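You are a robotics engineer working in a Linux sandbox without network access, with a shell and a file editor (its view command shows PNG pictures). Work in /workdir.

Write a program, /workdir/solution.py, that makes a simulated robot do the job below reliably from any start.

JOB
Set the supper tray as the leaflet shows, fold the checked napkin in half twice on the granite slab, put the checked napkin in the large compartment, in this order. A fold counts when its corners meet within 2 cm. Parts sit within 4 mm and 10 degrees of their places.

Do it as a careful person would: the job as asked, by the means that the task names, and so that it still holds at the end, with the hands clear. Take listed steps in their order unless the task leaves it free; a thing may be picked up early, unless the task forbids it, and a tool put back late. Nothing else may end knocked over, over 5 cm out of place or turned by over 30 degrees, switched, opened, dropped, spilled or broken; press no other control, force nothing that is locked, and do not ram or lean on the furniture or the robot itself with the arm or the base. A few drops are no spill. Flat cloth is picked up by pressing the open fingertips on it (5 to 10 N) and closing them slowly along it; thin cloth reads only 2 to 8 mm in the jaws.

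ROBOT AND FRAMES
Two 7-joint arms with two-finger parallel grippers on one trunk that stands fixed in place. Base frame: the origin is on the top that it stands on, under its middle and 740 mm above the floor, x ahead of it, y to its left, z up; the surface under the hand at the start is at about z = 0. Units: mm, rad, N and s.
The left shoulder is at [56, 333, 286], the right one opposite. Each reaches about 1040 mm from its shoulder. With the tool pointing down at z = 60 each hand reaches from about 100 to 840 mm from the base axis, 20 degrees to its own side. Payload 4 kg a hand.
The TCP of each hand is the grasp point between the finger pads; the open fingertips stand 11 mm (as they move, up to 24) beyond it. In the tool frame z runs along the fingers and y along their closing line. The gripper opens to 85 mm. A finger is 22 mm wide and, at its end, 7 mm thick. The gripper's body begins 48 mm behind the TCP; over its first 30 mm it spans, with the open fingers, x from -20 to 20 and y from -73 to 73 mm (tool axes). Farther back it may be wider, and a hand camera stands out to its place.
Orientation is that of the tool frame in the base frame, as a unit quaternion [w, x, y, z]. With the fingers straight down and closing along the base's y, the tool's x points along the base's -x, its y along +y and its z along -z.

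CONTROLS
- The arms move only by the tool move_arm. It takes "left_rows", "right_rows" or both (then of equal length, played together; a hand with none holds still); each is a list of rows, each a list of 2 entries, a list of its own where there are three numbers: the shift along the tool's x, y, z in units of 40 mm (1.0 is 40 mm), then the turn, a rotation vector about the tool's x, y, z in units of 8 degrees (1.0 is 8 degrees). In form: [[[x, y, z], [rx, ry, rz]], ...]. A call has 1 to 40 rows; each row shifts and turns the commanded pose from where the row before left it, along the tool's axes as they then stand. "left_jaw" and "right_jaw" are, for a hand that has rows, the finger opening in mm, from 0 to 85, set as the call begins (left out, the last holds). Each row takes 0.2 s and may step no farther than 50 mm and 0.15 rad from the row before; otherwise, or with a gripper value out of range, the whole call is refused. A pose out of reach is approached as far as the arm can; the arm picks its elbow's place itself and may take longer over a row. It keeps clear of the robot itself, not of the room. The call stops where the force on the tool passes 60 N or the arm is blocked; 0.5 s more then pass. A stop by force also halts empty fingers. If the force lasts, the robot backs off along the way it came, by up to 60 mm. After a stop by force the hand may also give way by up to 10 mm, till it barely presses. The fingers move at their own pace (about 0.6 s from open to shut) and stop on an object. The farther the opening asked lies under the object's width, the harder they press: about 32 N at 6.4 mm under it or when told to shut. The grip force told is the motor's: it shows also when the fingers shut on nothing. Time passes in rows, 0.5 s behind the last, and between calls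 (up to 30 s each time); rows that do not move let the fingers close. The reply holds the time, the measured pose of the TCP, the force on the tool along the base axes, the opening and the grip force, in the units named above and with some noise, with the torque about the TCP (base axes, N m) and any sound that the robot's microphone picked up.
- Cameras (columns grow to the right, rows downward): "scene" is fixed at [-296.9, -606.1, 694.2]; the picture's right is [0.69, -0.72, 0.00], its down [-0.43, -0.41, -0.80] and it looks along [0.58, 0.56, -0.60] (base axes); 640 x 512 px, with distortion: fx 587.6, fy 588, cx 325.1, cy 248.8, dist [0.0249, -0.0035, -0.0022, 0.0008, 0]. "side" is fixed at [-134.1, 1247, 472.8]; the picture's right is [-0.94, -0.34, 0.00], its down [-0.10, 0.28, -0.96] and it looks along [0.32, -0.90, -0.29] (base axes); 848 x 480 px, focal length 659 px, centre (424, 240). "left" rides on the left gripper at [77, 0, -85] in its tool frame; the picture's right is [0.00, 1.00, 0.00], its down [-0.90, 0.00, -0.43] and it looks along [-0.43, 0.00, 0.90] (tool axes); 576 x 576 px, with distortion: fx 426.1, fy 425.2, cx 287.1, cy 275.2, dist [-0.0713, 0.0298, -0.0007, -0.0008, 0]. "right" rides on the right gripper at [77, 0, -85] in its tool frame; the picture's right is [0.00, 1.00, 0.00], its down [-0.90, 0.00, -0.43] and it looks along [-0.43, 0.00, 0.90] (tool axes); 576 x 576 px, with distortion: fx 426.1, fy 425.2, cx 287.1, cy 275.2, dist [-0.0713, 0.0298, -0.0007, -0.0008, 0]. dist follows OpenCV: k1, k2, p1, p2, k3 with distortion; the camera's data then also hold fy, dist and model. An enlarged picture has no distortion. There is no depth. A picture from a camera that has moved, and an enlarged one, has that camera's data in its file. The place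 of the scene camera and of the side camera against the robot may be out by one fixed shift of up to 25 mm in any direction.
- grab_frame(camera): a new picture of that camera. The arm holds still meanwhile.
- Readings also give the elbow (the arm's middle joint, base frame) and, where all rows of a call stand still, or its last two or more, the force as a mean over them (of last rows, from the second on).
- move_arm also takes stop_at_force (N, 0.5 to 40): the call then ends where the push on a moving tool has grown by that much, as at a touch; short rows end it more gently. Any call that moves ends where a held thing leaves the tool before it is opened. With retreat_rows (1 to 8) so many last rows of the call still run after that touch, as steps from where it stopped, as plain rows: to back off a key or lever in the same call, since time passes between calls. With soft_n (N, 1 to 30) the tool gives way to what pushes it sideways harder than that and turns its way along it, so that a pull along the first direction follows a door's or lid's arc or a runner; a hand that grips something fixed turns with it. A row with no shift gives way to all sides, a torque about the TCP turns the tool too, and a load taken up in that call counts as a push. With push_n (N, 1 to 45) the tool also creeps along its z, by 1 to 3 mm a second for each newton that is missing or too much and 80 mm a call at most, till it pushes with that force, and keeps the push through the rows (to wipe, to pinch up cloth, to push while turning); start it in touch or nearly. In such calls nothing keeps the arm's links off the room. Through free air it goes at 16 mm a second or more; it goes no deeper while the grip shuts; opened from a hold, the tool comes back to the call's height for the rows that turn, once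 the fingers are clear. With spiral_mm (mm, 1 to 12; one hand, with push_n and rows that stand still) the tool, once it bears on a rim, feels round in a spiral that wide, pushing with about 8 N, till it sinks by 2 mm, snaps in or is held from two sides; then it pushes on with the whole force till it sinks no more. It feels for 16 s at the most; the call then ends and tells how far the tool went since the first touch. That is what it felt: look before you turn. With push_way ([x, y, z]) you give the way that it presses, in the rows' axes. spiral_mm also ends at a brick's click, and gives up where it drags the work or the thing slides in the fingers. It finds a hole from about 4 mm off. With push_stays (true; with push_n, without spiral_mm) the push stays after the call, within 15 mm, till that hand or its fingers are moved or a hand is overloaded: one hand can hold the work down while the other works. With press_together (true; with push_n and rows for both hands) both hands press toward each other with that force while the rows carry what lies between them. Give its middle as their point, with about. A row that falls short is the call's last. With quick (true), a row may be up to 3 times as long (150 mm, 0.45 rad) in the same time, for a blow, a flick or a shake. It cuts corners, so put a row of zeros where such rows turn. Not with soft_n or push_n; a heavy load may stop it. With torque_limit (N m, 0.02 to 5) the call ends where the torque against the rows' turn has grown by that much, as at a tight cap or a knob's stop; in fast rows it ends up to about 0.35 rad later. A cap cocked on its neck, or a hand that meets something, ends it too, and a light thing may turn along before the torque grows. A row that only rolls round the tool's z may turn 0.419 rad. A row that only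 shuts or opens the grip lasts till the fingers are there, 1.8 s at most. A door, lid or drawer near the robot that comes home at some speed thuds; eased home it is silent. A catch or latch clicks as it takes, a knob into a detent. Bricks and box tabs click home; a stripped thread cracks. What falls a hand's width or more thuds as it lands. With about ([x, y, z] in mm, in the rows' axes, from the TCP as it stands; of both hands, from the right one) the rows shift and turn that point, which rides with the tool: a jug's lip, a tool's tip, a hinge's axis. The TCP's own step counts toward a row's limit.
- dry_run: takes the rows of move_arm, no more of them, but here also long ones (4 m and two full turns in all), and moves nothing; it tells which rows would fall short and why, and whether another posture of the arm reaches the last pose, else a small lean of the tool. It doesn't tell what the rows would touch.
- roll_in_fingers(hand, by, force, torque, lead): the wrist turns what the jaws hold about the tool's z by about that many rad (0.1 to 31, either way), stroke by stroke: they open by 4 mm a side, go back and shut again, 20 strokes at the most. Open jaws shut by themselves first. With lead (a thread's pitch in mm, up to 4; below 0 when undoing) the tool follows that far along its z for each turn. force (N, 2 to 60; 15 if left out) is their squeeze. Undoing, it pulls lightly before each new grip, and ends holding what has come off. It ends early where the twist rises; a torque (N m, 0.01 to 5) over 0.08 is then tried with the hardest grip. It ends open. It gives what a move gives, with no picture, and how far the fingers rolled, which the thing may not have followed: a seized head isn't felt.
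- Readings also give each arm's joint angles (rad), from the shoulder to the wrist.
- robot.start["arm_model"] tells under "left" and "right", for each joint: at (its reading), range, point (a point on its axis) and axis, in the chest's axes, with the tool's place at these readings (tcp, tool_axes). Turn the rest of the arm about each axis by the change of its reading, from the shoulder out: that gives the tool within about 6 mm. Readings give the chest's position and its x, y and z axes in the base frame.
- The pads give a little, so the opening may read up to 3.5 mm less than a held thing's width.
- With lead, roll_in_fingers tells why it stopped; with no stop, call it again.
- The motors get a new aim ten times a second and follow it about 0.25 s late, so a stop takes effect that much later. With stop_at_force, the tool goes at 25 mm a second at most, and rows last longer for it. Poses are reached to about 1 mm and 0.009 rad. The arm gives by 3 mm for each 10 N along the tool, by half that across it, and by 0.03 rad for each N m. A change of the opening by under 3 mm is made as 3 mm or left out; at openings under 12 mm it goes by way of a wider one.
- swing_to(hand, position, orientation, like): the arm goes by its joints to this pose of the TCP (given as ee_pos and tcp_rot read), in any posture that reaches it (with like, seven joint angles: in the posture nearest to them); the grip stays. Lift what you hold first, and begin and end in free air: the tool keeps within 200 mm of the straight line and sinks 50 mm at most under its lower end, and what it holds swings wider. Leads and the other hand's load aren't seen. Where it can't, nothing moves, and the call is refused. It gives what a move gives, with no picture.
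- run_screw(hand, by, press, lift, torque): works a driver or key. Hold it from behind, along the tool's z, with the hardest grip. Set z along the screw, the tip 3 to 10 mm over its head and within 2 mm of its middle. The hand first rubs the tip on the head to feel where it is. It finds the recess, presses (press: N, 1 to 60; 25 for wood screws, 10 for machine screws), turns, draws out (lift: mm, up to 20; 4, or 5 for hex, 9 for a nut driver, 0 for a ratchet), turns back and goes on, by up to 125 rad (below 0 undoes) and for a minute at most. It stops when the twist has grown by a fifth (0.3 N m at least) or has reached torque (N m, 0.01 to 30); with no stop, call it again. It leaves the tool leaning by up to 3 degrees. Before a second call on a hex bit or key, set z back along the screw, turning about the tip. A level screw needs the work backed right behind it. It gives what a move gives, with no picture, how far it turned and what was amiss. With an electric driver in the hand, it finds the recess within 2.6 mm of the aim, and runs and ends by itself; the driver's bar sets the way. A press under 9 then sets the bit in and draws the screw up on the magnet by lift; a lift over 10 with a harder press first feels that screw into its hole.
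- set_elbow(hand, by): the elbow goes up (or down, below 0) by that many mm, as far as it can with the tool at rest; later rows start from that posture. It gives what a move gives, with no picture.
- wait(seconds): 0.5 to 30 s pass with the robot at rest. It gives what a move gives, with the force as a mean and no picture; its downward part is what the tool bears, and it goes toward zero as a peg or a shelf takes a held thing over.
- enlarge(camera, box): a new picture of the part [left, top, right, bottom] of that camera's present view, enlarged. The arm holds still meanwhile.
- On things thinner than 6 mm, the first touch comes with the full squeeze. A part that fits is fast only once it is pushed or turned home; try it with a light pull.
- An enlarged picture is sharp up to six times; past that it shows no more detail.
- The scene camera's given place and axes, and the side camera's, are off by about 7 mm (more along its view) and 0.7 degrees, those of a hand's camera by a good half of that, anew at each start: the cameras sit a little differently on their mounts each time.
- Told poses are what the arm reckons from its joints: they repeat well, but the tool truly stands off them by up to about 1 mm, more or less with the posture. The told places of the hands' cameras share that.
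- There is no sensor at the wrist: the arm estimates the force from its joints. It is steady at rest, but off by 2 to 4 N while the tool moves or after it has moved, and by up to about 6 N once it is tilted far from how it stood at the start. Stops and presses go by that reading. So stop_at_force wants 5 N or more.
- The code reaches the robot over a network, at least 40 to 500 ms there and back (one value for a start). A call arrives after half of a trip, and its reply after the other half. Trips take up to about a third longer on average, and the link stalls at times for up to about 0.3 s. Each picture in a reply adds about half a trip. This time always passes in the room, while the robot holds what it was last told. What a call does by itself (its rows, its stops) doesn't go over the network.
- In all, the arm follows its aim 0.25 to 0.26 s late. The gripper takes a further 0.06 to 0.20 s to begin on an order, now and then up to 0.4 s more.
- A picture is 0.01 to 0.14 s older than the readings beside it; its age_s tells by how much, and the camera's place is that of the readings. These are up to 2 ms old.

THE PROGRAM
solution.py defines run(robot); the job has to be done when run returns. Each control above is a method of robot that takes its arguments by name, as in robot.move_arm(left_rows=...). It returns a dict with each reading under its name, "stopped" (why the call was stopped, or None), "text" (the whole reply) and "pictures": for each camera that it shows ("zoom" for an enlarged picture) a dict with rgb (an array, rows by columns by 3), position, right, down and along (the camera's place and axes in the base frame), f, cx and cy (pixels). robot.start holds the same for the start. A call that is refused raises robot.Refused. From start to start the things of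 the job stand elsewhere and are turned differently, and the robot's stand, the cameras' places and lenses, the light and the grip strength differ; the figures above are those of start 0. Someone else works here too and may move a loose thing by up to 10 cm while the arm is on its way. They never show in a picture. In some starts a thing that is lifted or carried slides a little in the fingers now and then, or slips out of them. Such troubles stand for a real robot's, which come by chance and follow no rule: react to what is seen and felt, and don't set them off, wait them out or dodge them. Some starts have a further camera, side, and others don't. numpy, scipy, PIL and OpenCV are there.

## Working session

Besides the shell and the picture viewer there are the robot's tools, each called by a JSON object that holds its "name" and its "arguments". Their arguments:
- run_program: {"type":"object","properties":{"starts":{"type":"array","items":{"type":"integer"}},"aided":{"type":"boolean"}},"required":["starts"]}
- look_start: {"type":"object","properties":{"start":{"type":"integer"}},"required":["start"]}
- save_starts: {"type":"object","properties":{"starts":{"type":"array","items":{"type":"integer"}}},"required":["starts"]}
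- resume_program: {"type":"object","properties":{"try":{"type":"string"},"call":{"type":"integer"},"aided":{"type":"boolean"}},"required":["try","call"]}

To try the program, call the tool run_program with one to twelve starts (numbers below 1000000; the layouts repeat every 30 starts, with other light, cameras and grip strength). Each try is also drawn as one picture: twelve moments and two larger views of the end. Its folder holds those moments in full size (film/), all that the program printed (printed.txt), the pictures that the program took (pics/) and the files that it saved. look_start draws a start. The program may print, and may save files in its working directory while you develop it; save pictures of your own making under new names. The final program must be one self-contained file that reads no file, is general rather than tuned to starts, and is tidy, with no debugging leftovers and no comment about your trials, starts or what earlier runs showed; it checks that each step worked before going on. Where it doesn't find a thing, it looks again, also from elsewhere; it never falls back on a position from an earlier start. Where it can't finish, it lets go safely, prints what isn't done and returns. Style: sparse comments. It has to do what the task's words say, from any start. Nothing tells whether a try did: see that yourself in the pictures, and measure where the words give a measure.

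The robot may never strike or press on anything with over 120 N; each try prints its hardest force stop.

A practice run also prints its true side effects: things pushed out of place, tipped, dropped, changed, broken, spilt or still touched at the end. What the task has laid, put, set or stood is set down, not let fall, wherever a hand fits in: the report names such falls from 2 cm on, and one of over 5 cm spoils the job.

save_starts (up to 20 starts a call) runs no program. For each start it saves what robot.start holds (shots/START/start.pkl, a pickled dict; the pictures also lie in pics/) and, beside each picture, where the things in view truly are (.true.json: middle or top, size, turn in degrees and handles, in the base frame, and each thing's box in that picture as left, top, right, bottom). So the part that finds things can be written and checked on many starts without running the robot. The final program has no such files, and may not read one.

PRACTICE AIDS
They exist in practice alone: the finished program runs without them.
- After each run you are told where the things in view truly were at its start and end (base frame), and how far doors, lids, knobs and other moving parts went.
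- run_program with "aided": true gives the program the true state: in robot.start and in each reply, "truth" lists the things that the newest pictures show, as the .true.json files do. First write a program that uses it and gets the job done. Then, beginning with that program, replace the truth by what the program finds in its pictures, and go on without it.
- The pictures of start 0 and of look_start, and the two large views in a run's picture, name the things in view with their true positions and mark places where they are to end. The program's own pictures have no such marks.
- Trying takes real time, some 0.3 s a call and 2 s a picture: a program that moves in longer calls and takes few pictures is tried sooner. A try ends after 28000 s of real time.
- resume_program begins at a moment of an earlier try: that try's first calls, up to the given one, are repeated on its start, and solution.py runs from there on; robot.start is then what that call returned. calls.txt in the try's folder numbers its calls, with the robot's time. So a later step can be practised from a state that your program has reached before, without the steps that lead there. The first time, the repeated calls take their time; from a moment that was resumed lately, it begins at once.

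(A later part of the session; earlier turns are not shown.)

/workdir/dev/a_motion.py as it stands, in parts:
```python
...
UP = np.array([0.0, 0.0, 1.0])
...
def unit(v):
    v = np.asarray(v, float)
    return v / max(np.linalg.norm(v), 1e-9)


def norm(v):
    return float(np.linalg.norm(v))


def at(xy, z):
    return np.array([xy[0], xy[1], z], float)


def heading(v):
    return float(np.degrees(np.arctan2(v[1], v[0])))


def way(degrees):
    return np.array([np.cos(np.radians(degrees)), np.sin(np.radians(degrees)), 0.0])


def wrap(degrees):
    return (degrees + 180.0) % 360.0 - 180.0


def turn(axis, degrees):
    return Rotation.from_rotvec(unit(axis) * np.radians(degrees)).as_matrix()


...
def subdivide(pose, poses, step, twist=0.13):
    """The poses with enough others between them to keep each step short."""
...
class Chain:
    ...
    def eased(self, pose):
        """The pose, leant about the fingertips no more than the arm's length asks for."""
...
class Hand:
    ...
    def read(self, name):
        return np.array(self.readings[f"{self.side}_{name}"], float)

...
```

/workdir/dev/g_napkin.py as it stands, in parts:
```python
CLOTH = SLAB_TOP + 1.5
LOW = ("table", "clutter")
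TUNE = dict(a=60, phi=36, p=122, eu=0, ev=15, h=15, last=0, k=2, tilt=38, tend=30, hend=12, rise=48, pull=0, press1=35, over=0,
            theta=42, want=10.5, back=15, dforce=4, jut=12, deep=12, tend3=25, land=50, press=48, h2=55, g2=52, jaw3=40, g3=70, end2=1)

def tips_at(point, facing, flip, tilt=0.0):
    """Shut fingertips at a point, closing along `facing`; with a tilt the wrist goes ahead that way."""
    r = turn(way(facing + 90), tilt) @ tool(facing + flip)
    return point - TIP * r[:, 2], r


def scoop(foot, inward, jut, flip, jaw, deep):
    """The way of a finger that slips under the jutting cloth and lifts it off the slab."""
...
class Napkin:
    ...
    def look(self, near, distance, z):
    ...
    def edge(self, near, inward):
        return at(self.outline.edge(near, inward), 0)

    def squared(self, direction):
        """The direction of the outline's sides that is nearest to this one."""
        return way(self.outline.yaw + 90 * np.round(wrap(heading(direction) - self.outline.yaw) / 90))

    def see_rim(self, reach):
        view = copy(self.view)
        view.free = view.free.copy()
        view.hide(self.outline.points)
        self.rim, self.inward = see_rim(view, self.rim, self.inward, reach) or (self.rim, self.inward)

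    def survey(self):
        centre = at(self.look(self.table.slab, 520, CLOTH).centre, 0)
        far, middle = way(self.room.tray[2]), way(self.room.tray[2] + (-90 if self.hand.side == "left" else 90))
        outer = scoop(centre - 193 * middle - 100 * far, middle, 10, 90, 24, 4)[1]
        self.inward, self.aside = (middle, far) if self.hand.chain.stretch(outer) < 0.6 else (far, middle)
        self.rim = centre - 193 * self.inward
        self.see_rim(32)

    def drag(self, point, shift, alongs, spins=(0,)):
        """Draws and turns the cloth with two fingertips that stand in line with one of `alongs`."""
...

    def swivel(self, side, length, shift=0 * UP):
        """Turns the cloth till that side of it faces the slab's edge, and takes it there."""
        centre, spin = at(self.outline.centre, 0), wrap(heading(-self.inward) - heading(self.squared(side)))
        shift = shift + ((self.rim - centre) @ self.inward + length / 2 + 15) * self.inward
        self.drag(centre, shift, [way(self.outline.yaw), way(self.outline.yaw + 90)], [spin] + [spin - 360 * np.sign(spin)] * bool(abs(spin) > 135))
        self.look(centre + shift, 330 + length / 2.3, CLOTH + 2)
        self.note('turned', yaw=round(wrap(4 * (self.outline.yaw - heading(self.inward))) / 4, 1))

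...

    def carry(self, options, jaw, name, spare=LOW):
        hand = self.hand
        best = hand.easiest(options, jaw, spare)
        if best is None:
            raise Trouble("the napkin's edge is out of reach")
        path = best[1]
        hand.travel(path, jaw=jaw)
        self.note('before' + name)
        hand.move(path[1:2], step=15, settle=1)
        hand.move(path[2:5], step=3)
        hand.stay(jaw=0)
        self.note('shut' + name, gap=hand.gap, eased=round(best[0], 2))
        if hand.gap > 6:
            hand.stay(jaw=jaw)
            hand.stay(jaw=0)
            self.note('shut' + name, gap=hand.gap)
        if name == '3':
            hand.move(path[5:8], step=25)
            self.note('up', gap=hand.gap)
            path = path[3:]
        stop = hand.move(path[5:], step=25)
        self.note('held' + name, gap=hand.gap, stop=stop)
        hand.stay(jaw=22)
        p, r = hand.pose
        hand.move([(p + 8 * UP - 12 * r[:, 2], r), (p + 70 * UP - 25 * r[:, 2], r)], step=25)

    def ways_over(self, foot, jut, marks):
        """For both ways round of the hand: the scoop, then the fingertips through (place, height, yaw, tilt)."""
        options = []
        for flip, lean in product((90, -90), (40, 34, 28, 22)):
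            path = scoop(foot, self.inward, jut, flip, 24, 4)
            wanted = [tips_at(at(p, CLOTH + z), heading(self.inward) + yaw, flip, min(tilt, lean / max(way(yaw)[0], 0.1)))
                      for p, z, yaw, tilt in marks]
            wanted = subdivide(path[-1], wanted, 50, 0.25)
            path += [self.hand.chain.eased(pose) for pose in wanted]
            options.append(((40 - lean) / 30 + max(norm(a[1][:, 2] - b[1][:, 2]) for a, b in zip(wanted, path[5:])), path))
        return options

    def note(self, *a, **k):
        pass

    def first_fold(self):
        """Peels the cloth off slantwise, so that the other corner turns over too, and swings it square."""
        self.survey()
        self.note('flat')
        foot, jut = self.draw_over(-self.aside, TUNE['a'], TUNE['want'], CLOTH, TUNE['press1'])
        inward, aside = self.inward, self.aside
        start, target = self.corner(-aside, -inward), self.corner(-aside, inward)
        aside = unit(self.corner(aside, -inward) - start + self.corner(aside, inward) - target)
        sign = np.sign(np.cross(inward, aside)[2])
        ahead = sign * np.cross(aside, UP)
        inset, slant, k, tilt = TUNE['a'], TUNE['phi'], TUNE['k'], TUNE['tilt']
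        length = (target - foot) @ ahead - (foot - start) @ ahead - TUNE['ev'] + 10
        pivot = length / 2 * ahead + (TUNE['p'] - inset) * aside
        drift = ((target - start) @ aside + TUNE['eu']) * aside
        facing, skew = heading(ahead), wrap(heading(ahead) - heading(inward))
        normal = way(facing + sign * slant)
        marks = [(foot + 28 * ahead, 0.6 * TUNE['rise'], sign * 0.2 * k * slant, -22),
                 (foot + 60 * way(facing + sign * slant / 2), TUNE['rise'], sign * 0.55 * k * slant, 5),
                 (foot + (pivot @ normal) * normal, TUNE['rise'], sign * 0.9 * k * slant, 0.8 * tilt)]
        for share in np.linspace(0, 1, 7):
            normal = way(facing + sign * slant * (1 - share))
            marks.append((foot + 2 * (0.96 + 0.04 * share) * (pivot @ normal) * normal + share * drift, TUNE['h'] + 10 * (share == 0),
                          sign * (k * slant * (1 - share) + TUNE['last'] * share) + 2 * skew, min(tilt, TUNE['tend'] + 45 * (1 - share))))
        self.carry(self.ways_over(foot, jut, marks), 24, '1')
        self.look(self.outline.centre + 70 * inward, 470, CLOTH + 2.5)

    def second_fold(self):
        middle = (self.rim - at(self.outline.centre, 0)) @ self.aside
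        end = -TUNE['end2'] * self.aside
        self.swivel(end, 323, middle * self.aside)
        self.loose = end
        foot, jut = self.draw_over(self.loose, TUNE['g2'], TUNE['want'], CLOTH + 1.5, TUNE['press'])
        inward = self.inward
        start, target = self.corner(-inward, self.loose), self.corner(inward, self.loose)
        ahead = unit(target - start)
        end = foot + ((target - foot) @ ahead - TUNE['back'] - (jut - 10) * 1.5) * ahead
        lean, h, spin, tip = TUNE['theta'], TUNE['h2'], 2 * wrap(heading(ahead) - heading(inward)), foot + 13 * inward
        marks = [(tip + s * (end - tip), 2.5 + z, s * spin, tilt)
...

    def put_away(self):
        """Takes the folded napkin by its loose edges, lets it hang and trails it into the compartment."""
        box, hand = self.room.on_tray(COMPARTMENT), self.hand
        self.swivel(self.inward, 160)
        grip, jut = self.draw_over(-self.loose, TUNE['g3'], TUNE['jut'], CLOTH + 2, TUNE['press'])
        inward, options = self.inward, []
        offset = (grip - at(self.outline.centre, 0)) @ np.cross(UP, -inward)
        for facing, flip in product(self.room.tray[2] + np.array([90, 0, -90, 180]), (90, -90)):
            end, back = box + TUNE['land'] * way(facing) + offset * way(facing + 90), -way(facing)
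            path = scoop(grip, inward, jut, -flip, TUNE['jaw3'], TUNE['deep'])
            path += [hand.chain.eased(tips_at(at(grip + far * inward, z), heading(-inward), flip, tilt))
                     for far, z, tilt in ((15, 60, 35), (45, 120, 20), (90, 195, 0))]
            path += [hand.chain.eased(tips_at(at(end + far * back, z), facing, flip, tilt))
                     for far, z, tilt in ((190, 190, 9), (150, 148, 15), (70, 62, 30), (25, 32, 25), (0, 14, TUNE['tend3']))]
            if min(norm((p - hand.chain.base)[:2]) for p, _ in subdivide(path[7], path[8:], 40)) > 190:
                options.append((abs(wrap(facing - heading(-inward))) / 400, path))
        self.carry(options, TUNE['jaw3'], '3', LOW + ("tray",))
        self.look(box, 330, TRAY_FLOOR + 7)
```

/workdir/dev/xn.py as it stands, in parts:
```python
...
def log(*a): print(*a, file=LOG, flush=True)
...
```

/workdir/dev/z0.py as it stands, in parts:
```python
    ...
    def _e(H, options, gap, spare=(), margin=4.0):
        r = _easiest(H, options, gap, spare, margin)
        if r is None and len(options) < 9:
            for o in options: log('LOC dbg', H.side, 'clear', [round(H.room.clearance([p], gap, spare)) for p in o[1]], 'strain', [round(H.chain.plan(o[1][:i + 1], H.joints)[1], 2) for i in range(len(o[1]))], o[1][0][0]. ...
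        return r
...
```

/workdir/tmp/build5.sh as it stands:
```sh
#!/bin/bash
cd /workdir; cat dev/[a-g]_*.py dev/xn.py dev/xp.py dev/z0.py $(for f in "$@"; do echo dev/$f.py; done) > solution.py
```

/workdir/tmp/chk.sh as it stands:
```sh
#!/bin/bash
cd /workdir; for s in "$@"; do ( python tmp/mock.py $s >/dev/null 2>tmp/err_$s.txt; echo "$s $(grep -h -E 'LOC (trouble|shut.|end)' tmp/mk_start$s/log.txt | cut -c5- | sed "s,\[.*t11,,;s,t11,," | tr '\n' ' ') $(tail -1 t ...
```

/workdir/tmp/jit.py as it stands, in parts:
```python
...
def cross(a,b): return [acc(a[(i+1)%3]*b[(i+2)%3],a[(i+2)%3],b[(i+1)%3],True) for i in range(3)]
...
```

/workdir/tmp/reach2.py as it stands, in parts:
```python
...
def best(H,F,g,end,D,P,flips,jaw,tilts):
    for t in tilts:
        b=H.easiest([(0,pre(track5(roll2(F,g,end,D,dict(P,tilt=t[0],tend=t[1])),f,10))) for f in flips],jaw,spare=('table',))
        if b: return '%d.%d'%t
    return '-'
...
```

View /workdir/tmp/m1.png

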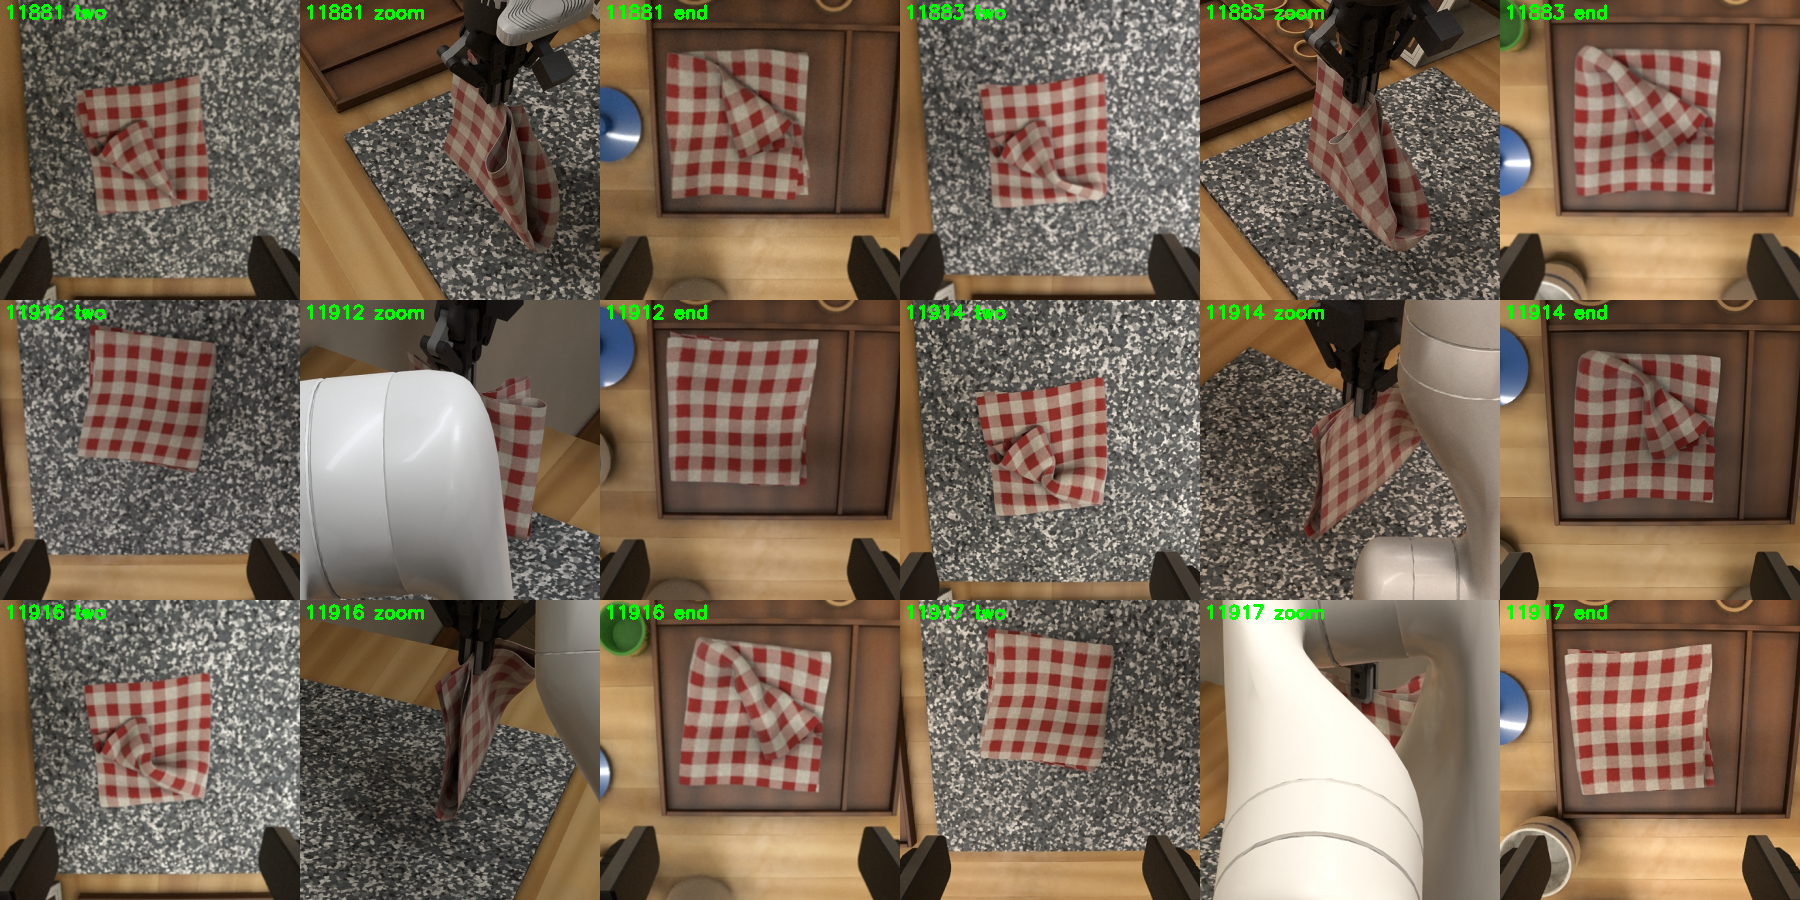

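```bash
cd /workdir; cp dev/g_napkin.py tmp/g_napkin_v4.py; python - <<'E'
s=open('dev/g_napkin.py').read()
a=s.index("TUNE = dict("); b=s.index("\n\n\ndef tips_at")
s=s[:a]+"""TUNE = dict(a=45, phi=32, p=122, eu=0, ev=15, h=15, last=0, k=2, tilt=38, tend=30, rise=48, press1=35, a2=62, phi2=18, p2=80, ev2=15, eu2=0, h2=15, rise2=52,
            theta=42, want=10.5, dforce=4, jut=12, deep=12, tend3=25, land=46, press=48, jaw3=40, g3=70, end2=1)"""+s[b:]
a=s.index("    def swivel("); b=s.index("    def carry(")
s=s[:a]+'''    def swivel(self, side, length, leeway):
        """Turns the cloth till that side of it faces the slab's edge, and takes it to where the edge is reached best."""
        chain, inward = self.hand.chain, self.inward
        centre, spin = at(self.outline.centre, 0), wrap(heading(-inward) - heading(self.squared(side)))

        def strain(spot):
            poses = [scoop(spot, inward, 10, 90, 24, 4)[1], tips_at(spot + 30 * inward, 0, 0), tips_at(spot + 300 * inward, heading(inward), 0, 20)]
            return max(map(chain.stretch, poses)) + norm(spot - self.rim) / 1000

        goal = min((self.rim + by * self.aside for by in np.linspace(-leeway, leeway, 9)), key=strain) + (length / 2 + 15) * inward
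        self.drag(centre, goal - centre, [way(self.outline.yaw), way(self.outline.yaw + 90)], [spin] + [spin - 360 * np.sign(spin)] * bool(abs(spin) > 135))
        self.look(goal, 330 + length / 2.3, CLOTH + 2)
        self.note('turned', yaw=round(wrap(4 * (self.outline.yaw - heading(self.inward))) / 4, 1))

    def draw_over(self, side, inset, want, z, press):
        """Draws the cloth till it juts over the slab's edge, `inset` from a corner; gives that spot and the jut."""
        for left in range(4, -1, -1):
            self.see_rim(6)
            inward = self.inward
            corner, other = self.corner(-inward, side), self.corner(-inward, -side)
            grip = self.edge(corner + inset * unit(other - corner), inward)
            jut, spin = (self.rim - grip) @ inward, wrap(heading(inward) - heading(self.squared(inward)))
            if abs(jut - want) < 2 and abs(spin) < 3 or not left:
                return grip + jut * inward, jut
            point = self.edge((corner + other) / 2, inward) + press * inward
            shift = ((self.rim - point - turn(UP, spin) @ (grip - point)) @ inward - want) * inward
            self.drag(point, shift, [np.cross(UP, inward)], [spin])
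            self.look(at(self.outline.centre, 0) + shift - 30 * inward, 470 + 50 * (z == CLOTH), z)

'''+s[b:]
a=s.index("    def ways_over("); b=s.index("    def put_away(")
s=s[:a]+'''    def note(self, *a, **k):
        pass

    def fold(self, side, inset, slant, pivot, z, name):
        """Takes an edge near a corner and peels it off slantwise, so that the other corner turns over too, then swings it square."""
        n = name.strip('1')
        foot, jut = self.draw_over(side, inset, TUNE['want'], z, TUNE['press' + '1' * (not n)])
        inward = self.inward
        start, target = self.corner(side, -inward), self.corner(side, inward)
        aside = unit(self.corner(-side, -inward) - start + self.corner(-side, inward) - target)
        sign = np.sign(np.cross(inward, aside)[2])
        ahead = sign * np.cross(aside, UP)
        k, tilt, rise = TUNE['k'], TUNE['tilt'], TUNE['rise' + n]
        length = (target - foot) @ ahead - (foot - start) @ ahead - TUNE['ev' + n] + 10
        pivot = length / 2 * ahead + (pivot - inset) * aside
        drift = ((target - start) @ aside + TUNE['eu' + n]) * aside
        facing, skew = heading(ahead), wrap(heading(ahead) - heading(inward))
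        normal = way(facing + sign * slant)
        marks = [(28 * ahead, 0.6 * rise, sign * 0.2 * k * slant, -22),
                 (60 * way(facing + sign * slant / 2), rise, sign * 0.55 * k * slant, 5),
                 ((pivot @ normal) * normal, rise, sign * 0.9 * k * slant, 0.8 * tilt)]
        for share in np.linspace(0, 1, 7):
            normal = way(facing + sign * slant * (1 - share))
            marks.append((2 * (0.96 + 0.04 * share) * (pivot @ normal) * normal + share * drift, TUNE['h' + n] + 10 * (share == 0),
                          sign * (k * slant * (1 - share) + TUNE['last'] * share) + 2 * skew, min(tilt, TUNE['tend'] + 45 * (1 - share))))
        options = []
        for flip, lean in product((90, -90), (40, 34, 28, 22)):
            path, wanted = scoop(foot, inward, jut, flip, 24, 4), []
            for shift, height, yaw, tilt in marks:
                yaw += heading(inward)
                wanted.append(tips_at(at(foot + shift, z + height), yaw, flip, min(tilt, lean / max(way(yaw - self.room.tray[2])[0], 0.1))))
            wanted = subdivide(path[-1], wanted, 50, 0.25)
            path += [self.hand.chain.eased(pose) for pose in wanted]
            options.append(((40 - lean) / 30 + max(norm(a[1][:, 2] - b[1][:, 2]) for a, b in zip(wanted, path[5:])), path))
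        self.carry(options, 24, name)
        return at(self.outline.centre, 0) + 80 * inward

    def first_fold(self):
        self.survey()
        self.note('flat')
        self.look(self.fold(-self.aside, TUNE['a'], TUNE['phi'], TUNE['p'], CLOTH, '1'), 470, CLOTH + 2.5)

    def second_fold(self):
        self.loose = -TUNE['end2'] * self.aside
        self.swivel(self.loose, 323, 60)
        self.look(self.fold(self.loose, TUNE['a2'], TUNE['phi2'], TUNE['p2'], CLOTH + 1.5, '2'), 380, CLOTH + 6)

'''+s[b:]
s=s.replace("self.swivel(self.inward, 160)","self.swivel(self.inward, 160, 80)")
open('dev/g_napkin.py','w').write(s)
s=open('dev/z0.py').read()
s=s.replace("for o in options: log('LOC dbg'","for o in options[:1] + options[-1:]: log('LOC dbg'")
open('dev/z0.py','w').write(s)
E
cat > dev/v1.py <<'E'
V = [dict(), dict(a2=80, phi2=0, phi=29), dict(a2=52, phi2=28, last=5)]
E
bash tmp/build5.sh z5 v1; MOCK=1 bash tmp/chk.sh 0 1 3 23 32 37 61 63 73 60 83
```

```text
0 shut1  {'gap': 4.0, 'eased': 0.1} shut2  {'gap': 4.0, 'eased': 0.0} shut3  {'gap': 4.0, 'eased': np.float64(0.0)} end  {'off': [69, -403], 'size': [161, 161]}  
1 shut1  {'gap': 4.0, 'eased': 0.9} shut2  {'gap': 4.0, 'eased': 0.44} shut3  {'gap': 4.0, 'eased': np.float64(0.0)} end  {'off': [69, -402], 'size': [161, 161]}  
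3 shut1  {'gap': 4.0, 'eased': 0.6} shut2  {'gap': 4.0, 'eased': 0.4} shut3  {'gap': 4.0, 'eased': np.float64(0.22)} end  {'off': [69, -403], 'size': [161, 161]}  
23 shut1  {'gap': 4.0, 'eased': 0.16} shut2  {'gap': 4.0, 'eased': 0.0} shut3  {'gap': 4.0, 'eased': np.float64(0.0)} end  {'off': [69, -403], 'size': [161, 161]}  
32 shut1  {'gap': 4.0, 'eased': 0.19} shut2  {'gap': 4.0, 'eased': 0.0} shut3  {'gap': 4.0, 'eased': np.float64(0.0)} end  {'off': [69, -403], 'size': [161, 161]}  
37 shut1  {'gap': 4.0, 'eased': 0.12} shut2  {'gap': 4.0, 'eased': 0.0} shut3  {'gap': 4.0, 'eased': np.float64(0.0)} end  {'off': [70, -403], 'size': [161, 161]}  
61 shut1  {'gap': 4.0, 'eased': 0.87} shut2  {'gap': 4.0, 'eased': 0.6} shut3  {'gap': 4.0, 'eased': np.float64(0.0)} end  {'off': [69, -402], 'size': [161, 161]}  
63 shut1  {'gap': 4.0, 'eased': 0.6} shut2  {'gap': 4.0, 'eased': 0.4} shut3  {'gap': 4.0, 'eased': np.float64(0.22)} end  {'off': [69, -403], 'size': [161, 161]}  
60 shut1  {'gap': 4.0, 'eased': 0.1} shut2  {'gap': 4.0, 'eased': 0.6} shut3  {'gap': 4.0, 'eased': np.float64(0.0)} end  {'off': [69, -403], 'size': [161, 161]}  
73 shut1  {'gap': 4.0, 'eased': 0.05} shut2  {'gap': 4.0, 'eased': 0.6} shut3  {'gap': 4.0, 'eased': np.float64(0.0)} end  {'off': [70, -402], 'size': [161, 161]}  
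83 shut1  {'gap': 4.0, 'eased': 0.12} shut2  {'gap': 4.0, 'eased': 0.0} shut3  {'gap': 4.0, 'eased': np.float64(0.0)} end  {'off': [69, -403], 'size': [161, 161]}  
```

```bash
cd /workdir && wc -l dev/*.py && cat dev/g_napkin.py
```

```text
   442 dev/a_motion.py
   233 dev/b_view.py
    84 dev/c_cloth.py
   235 dev/d_parts.py
   108 dev/e_setting.py
   242 dev/f_table.py
   207 dev/g_napkin.py
    15 dev/h_run.py
    39 dev/kin_test.py
     1 dev/v1.py
    38 dev/x1.py
    69 dev/x10.py
    54 dev/x11.py
    57 dev/x12.py
    54 dev/x13.py
    44 dev/x14.py
    60 dev/x15.py
    66 dev/x16.py
    70 dev/x17.py
    66 dev/x18.py
    64 dev/x19.py
    23 dev/x2.py
     5 dev/x20.py
    51 dev/x21.py
     5 dev/x22.py
    15 dev/x3.py
    15 dev/x4.py
    20 dev/x5.py
    26 dev/x6.py
    31 dev/x7.py
    37 dev/x8.py
    30 dev/x9.py
   192 dev/xl.py
    91 dev/xlib.py
    49 dev/xm.py
   130 dev/xn.py
    49 dev/xp.py
    82 dev/y0.py
    15 dev/y1.py
    21 dev/y2.py
     7 dev/y3.py
     4 dev/y4.py
     6 dev/y5.py
    18 dev/y6.py
   104 dev/yq.py
    54 dev/z0.py
     4 dev/z1.py
     4 dev/z2.py
    24 dev/z3.py
    45 dev/z4.py
     2 dev/z5.py
  3407 total


CLOTH = SLAB_TOP + 1.5
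LOW = ("table", "clutter")
TUNE = dict(a=45, phi=32, p=122, eu=0, ev=15, h=15, last=0, k=2, tilt=38, tend=30, rise=48, press1=35, a2=62, phi2=18, p2=80, ev2=15, eu2=0, h2=15, rise2=52,
            theta=42, want=10.5, dforce=4, jut=12, deep=12, tend3=25, land=46, press=48, jaw3=40, g3=70, end2=1)


def tips_at(point, facing, flip, tilt=0.0):
    """Shut fingertips at a point, closing along `facing`; with a tilt the wrist goes ahead that way."""
    r = turn(way(facing + 90), tilt) @ tool(facing + flip)
    return point - TIP * r[:, 2], r


def scoop(foot, inward, jut, flip, jaw, deep):
    """The way of a finger that slips under the jutting cloth and lifts it off the slab."""
    lean = TUNE['theta']
    r = tips_at(foot, heading(inward), flip, -lean)[1]
    low = 7 * np.sin(np.radians(lean)) + 0.5
    lift = jaw / 2 * (np.cos(np.radians(lean)) * inward + np.sin(np.radians(lean)) * UP) - reach_of_tips(jaw) * r[:, 2]
    return [(at(foot + far * inward, z) + lift, r) for far, z in ((-jut - 9, 60), (-jut - 9, low), (-3, low), (0, low + 9.5), (deep, low + 9.5))]


class Napkin:
    """Folds the napkin and lays it in the tray."""

    def __init__(self, table):
        self.table, self.room = table, table.room
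        self.hand = table.nearest(table.slab)[0]
        self.outline = self.view = None

    def look(self, near, distance, z):
        self.table.use(self.hand)
        for turned, farther in ((0, 0), (45, 70), (0, 140)):
            with suppress(Trouble):
                self.view = self.hand.look_at(at(near, z), distance + farther, self.room.tray[2] + turned + np.arange(0, 360, 90))
                self.outline = see_napkin(self.view, at(near, z))
                if self.outline and self.outline.whole:
                    return self.outline
                near = self.outline.centre if self.outline else near
        raise Trouble("the napkin wasn't seen whole")

    def corner(self, *ways):
        return at(max(self.outline.corners, key=lambda corner: corner @ sum(ways)), 0)

    def edge(self, near, inward):
        return at(self.outline.edge(near, inward), 0)

    def squared(self, direction):
        """The direction of the outline's sides that is nearest to this one."""
        return way(self.outline.yaw + 90 * np.round(wrap(heading(direction) - self.outline.yaw) / 90))

    def see_rim(self, reach):
        view = copy(self.view)
        view.free = view.free.copy()
        view.hide(self.outline.points)
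        self.rim, self.inward = see_rim(view, self.rim, self.inward, reach) or (self.rim, self.inward)

    def survey(self):
        centre = at(self.look(self.table.slab, 520, CLOTH).centre, 0)
        far, middle = way(self.room.tray[2]), way(self.room.tray[2] + (-90 if self.hand.side == "left" else 90))
        outer = scoop(centre - 193 * middle - 100 * far, middle, 10, 90, 24, 4)[1]
        self.inward, self.aside = (middle, far) if self.hand.chain.stretch(outer) < 0.6 else (far, middle)
        self.rim = centre - 193 * self.inward
        self.see_rim(32)

    def drag(self, point, shift, alongs, spins=(0,)):
        """Draws and turns the cloth with two fingertips that stand in line with one of `alongs`."""
        hand, tip, options = self.hand, reach_of_tips(80), []
        for along, flip, spin in product(alongs, (90, -90), spins):
            marks = [(0, 45), (0, 3), (0.33, 0), (0.67, 0), (1, 0), (1, 45)]
            path = [(at(point + share * shift, CLOTH + tip + z), tool(heading(along) + flip + share * spin)) for share, z in marks]
            options.append((abs(hand.polar(path[0])[3] - hand.polar(hand.pose)[3]) / 900, path))
        best = hand.easiest(options, 80, LOW)
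        if best is None:
            raise Trouble("the napkin is out of reach")
        path = best[1]
        hand.travel(path, jaw=80)
        hand.move(path[1:2], step=20)
        force = float(np.clip(TUNE['dforce'] + hand.read("ft_force")[2], 3, 14))
        hand.stay(3, push_n=force)
        for _ in range(3):
            rest = [(at(p, hand.pose[0][2]), r) for p, r in path[2:5]]
            if not hand.move(rest, step=8, settle=1, push_n=force) or norm(hand.pose[0] - rest[0][0]) > norm(hand.pose[0] - point):
                break
        hand.move([raised(hand.pose, 45)], step=25)

    def swivel(self, side, length, leeway):
        """Turns the cloth till that side of it faces the slab's edge, and takes it to where the edge is reached best."""
        chain, inward = self.hand.chain, self.inward
        centre, spin = at(self.outline.centre, 0), wrap(heading(-inward) - heading(self.squared(side)))

        def strain(spot):
            poses = [scoop(spot, inward, 10, 90, 24, 4)[1], tips_at(spot + 30 * inward, 0, 0), tips_at(spot + 300 * inward, heading(inward), 0, 20)]
            return max(map(chain.stretch, poses)) + norm(spot - self.rim) / 1000

        goal = min((self.rim + by * self.aside for by in np.linspace(-leeway, leeway, 9)), key=strain) + (length / 2 + 15) * inward
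        self.drag(centre, goal - centre, [way(self.outline.yaw), way(self.outline.yaw + 90)], [spin] + [spin - 360 * np.sign(spin)] * bool(abs(spin) > 135))
        self.look(goal, 330 + length / 2.3, CLOTH + 2)
        self.note('turned', yaw=round(wrap(4 * (self.outline.yaw - heading(self.inward))) / 4, 1))

    def draw_over(self, side, inset, want, z, press):
        """Draws the cloth till it juts over the slab's edge, `inset` from a corner; gives that spot and the jut."""
        for left in range(4, -1, -1):
            self.see_rim(6)
            inward = self.inward
            corner, other = self.corner(-inward, side), self.corner(-inward, -side)
            grip = self.edge(corner + inset * unit(other - corner), inward)
            jut, spin = (self.rim - grip) @ inward, wrap(heading(inward) - heading(self.squared(inward)))
            if abs(jut - want) < 2 and abs(spin) < 3 or not left:
                return grip + jut * inward, jut
            point = self.edge((corner + other) / 2, inward) + press * inward
            shift = ((self.rim - point - turn(UP, spin) @ (grip - point)) @ inward - want) * inward
            self.drag(point, shift, [np.cross(UP, inward)], [spin])
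            self.look(at(self.outline.centre, 0) + shift - 30 * inward, 470 + 50 * (z == CLOTH), z)

    def carry(self, options, jaw, name, spare=LOW):
        hand = self.hand
        best = hand.easiest(options, jaw, spare)
        if best is None:
            raise Trouble("the napkin's edge is out of reach")
        path = best[1]
        hand.travel(path, jaw=jaw)
        self.note('before' + name)
        hand.move(path[1:2], step=15, settle=1)
        hand.move(path[2:5], step=3)
        hand.stay(jaw=0)
        self.note('shut' + name, gap=hand.gap, eased=round(best[0], 2))
        if hand.gap > 6:
            hand.stay(jaw=jaw)
            hand.stay(jaw=0)
            self.note('shut' + name, gap=hand.gap)
        if name == '3':
            hand.move(path[5:8], step=25)
            self.note('up', gap=hand.gap)
            path = path[3:]
        stop = hand.move(path[5:], step=25)
        self.note('held' + name, gap=hand.gap, stop=stop)
        hand.stay(jaw=22)
        p, r = hand.pose
        hand.move([(p + 8 * UP - 12 * r[:, 2], r), (p + 70 * UP - 25 * r[:, 2], r)], step=25)

    def note(self, *a, **k):
        pass

    def fold(self, side, inset, slant, pivot, z, name):
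        """Takes an edge near a corner and peels it off slantwise, so that the other corner turns over too, then swings it square."""
        n = name.strip('1')
        foot, jut = self.draw_over(side, inset, TUNE['want'], z, TUNE['press' + '1' * (not n)])
        inward = self.inward
        start, target = self.corner(side, -inward), self.corner(side, inward)
        aside = unit(self.corner(-side, -inward) - start + self.corner(-side, inward) - target)
        sign = np.sign(np.cross(inward, aside)[2])
        ahead = sign * np.cross(aside, UP)
        k, tilt, rise = TUNE['k'], TUNE['tilt'], TUNE['rise' + n]
        length = (target - foot) @ ahead - (foot - start) @ ahead - TUNE['ev' + n] + 10
        pivot = length / 2 * ahead + (pivot - inset) * aside
        drift = ((target - start) @ aside + TUNE['eu' + n]) * aside
        facing, skew = heading(ahead), wrap(heading(ahead) - heading(inward))
        normal = way(facing + sign * slant)
        marks = [(28 * ahead, 0.6 * rise, sign * 0.2 * k * slant, -22),
                 (60 * way(facing + sign * slant / 2), rise, sign * 0.55 * k * slant, 5),
                 ((pivot @ normal) * normal, rise, sign * 0.9 * k * slant, 0.8 * tilt)]
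        for share in np.linspace(0, 1, 7):
            normal = way(facing + sign * slant * (1 - share))
            marks.append((2 * (0.96 + 0.04 * share) * (pivot @ normal) * normal + share * drift, TUNE['h' + n] + 10 * (share == 0),
                          sign * (k * slant * (1 - share) + TUNE['last'] * share) + 2 * skew, min(tilt, TUNE['tend'] + 45 * (1 - share))))
        options = []
        for flip, lean in product((90, -90), (40, 34, 28, 22)):
            path, wanted = scoop(foot, inward, jut, flip, 24, 4), []
            for shift, height, yaw, tilt in marks:
                yaw += heading(inward)
                wanted.append(tips_at(at(foot + shift, z + height), yaw, flip, min(tilt, lean / max(way(yaw - self.room.tray[2])[0], 0.1))))
            wanted = subdivide(path[-1], wanted, 50, 0.25)
            path += [self.hand.chain.eased(pose) for pose in wanted]
            options.append(((40 - lean) / 30 + max(norm(a[1][:, 2] - b[1][:, 2]) for a, b in zip(wanted, path[5:])), path))
        self.carry(options, 24, name)
        return at(self.outline.centre, 0) + 80 * inward

    def first_fold(self):
        self.survey()
        self.note('flat')
        self.look(self.fold(-self.aside, TUNE['a'], TUNE['phi'], TUNE['p'], CLOTH, '1'), 470, CLOTH + 2.5)

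    def second_fold(self):
        self.loose = -TUNE['end2'] * self.aside
        self.swivel(self.loose, 323, 60)
        self.look(self.fold(self.loose, TUNE['a2'], TUNE['phi2'], TUNE['p2'], CLOTH + 1.5, '2'), 380, CLOTH + 6)

    def put_away(self):
        """Takes the folded napkin by its loose edges, lets it hang and trails it into the compartment."""
        box, hand = self.room.on_tray(COMPARTMENT), self.hand
        self.swivel(self.inward, 160, 80)
        grip, jut = self.draw_over(-self.loose, TUNE['g3'], TUNE['jut'], CLOTH + 2, TUNE['press'])
        inward, options = self.inward, []
        offset = (grip - at(self.outline.centre, 0)) @ np.cross(UP, -inward)
        for facing, flip in product(self.room.tray[2] + np.array([90, 0, -90, 180]), (90, -90)):
            end, back = box + TUNE['land'] * way(facing) + offset * way(facing + 90), -way(facing)
            path = scoop(grip, inward, jut, -flip, TUNE['jaw3'], TUNE['deep'])
            path += [hand.chain.eased(tips_at(at(grip + far * inward, z), heading(-inward), flip, tilt))
                     for far, z, tilt in ((15, 60, 35), (45, 120, 20), (90, 195, 0))]
            path += [hand.chain.eased(tips_at(at(end + far * back, z), facing, flip, tilt))
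                     for far, z, tilt in ((190, 190, 9), (150, 148, 15), (70, 62, 30), (25, 32, 25), (0, 14, TUNE['tend3']))]
            if min(norm((p - hand.chain.base)[:2]) for p, _ in subdivide(path[7], path[8:], 40)) > 190:
                options.append((abs(wrap(facing - heading(-inward))) / 400, path))
        self.carry(options, TUNE['jaw3'], '3', LOW + ("tray",))
        self.look(box, 330, TRAY_FLOOR + 7)
```

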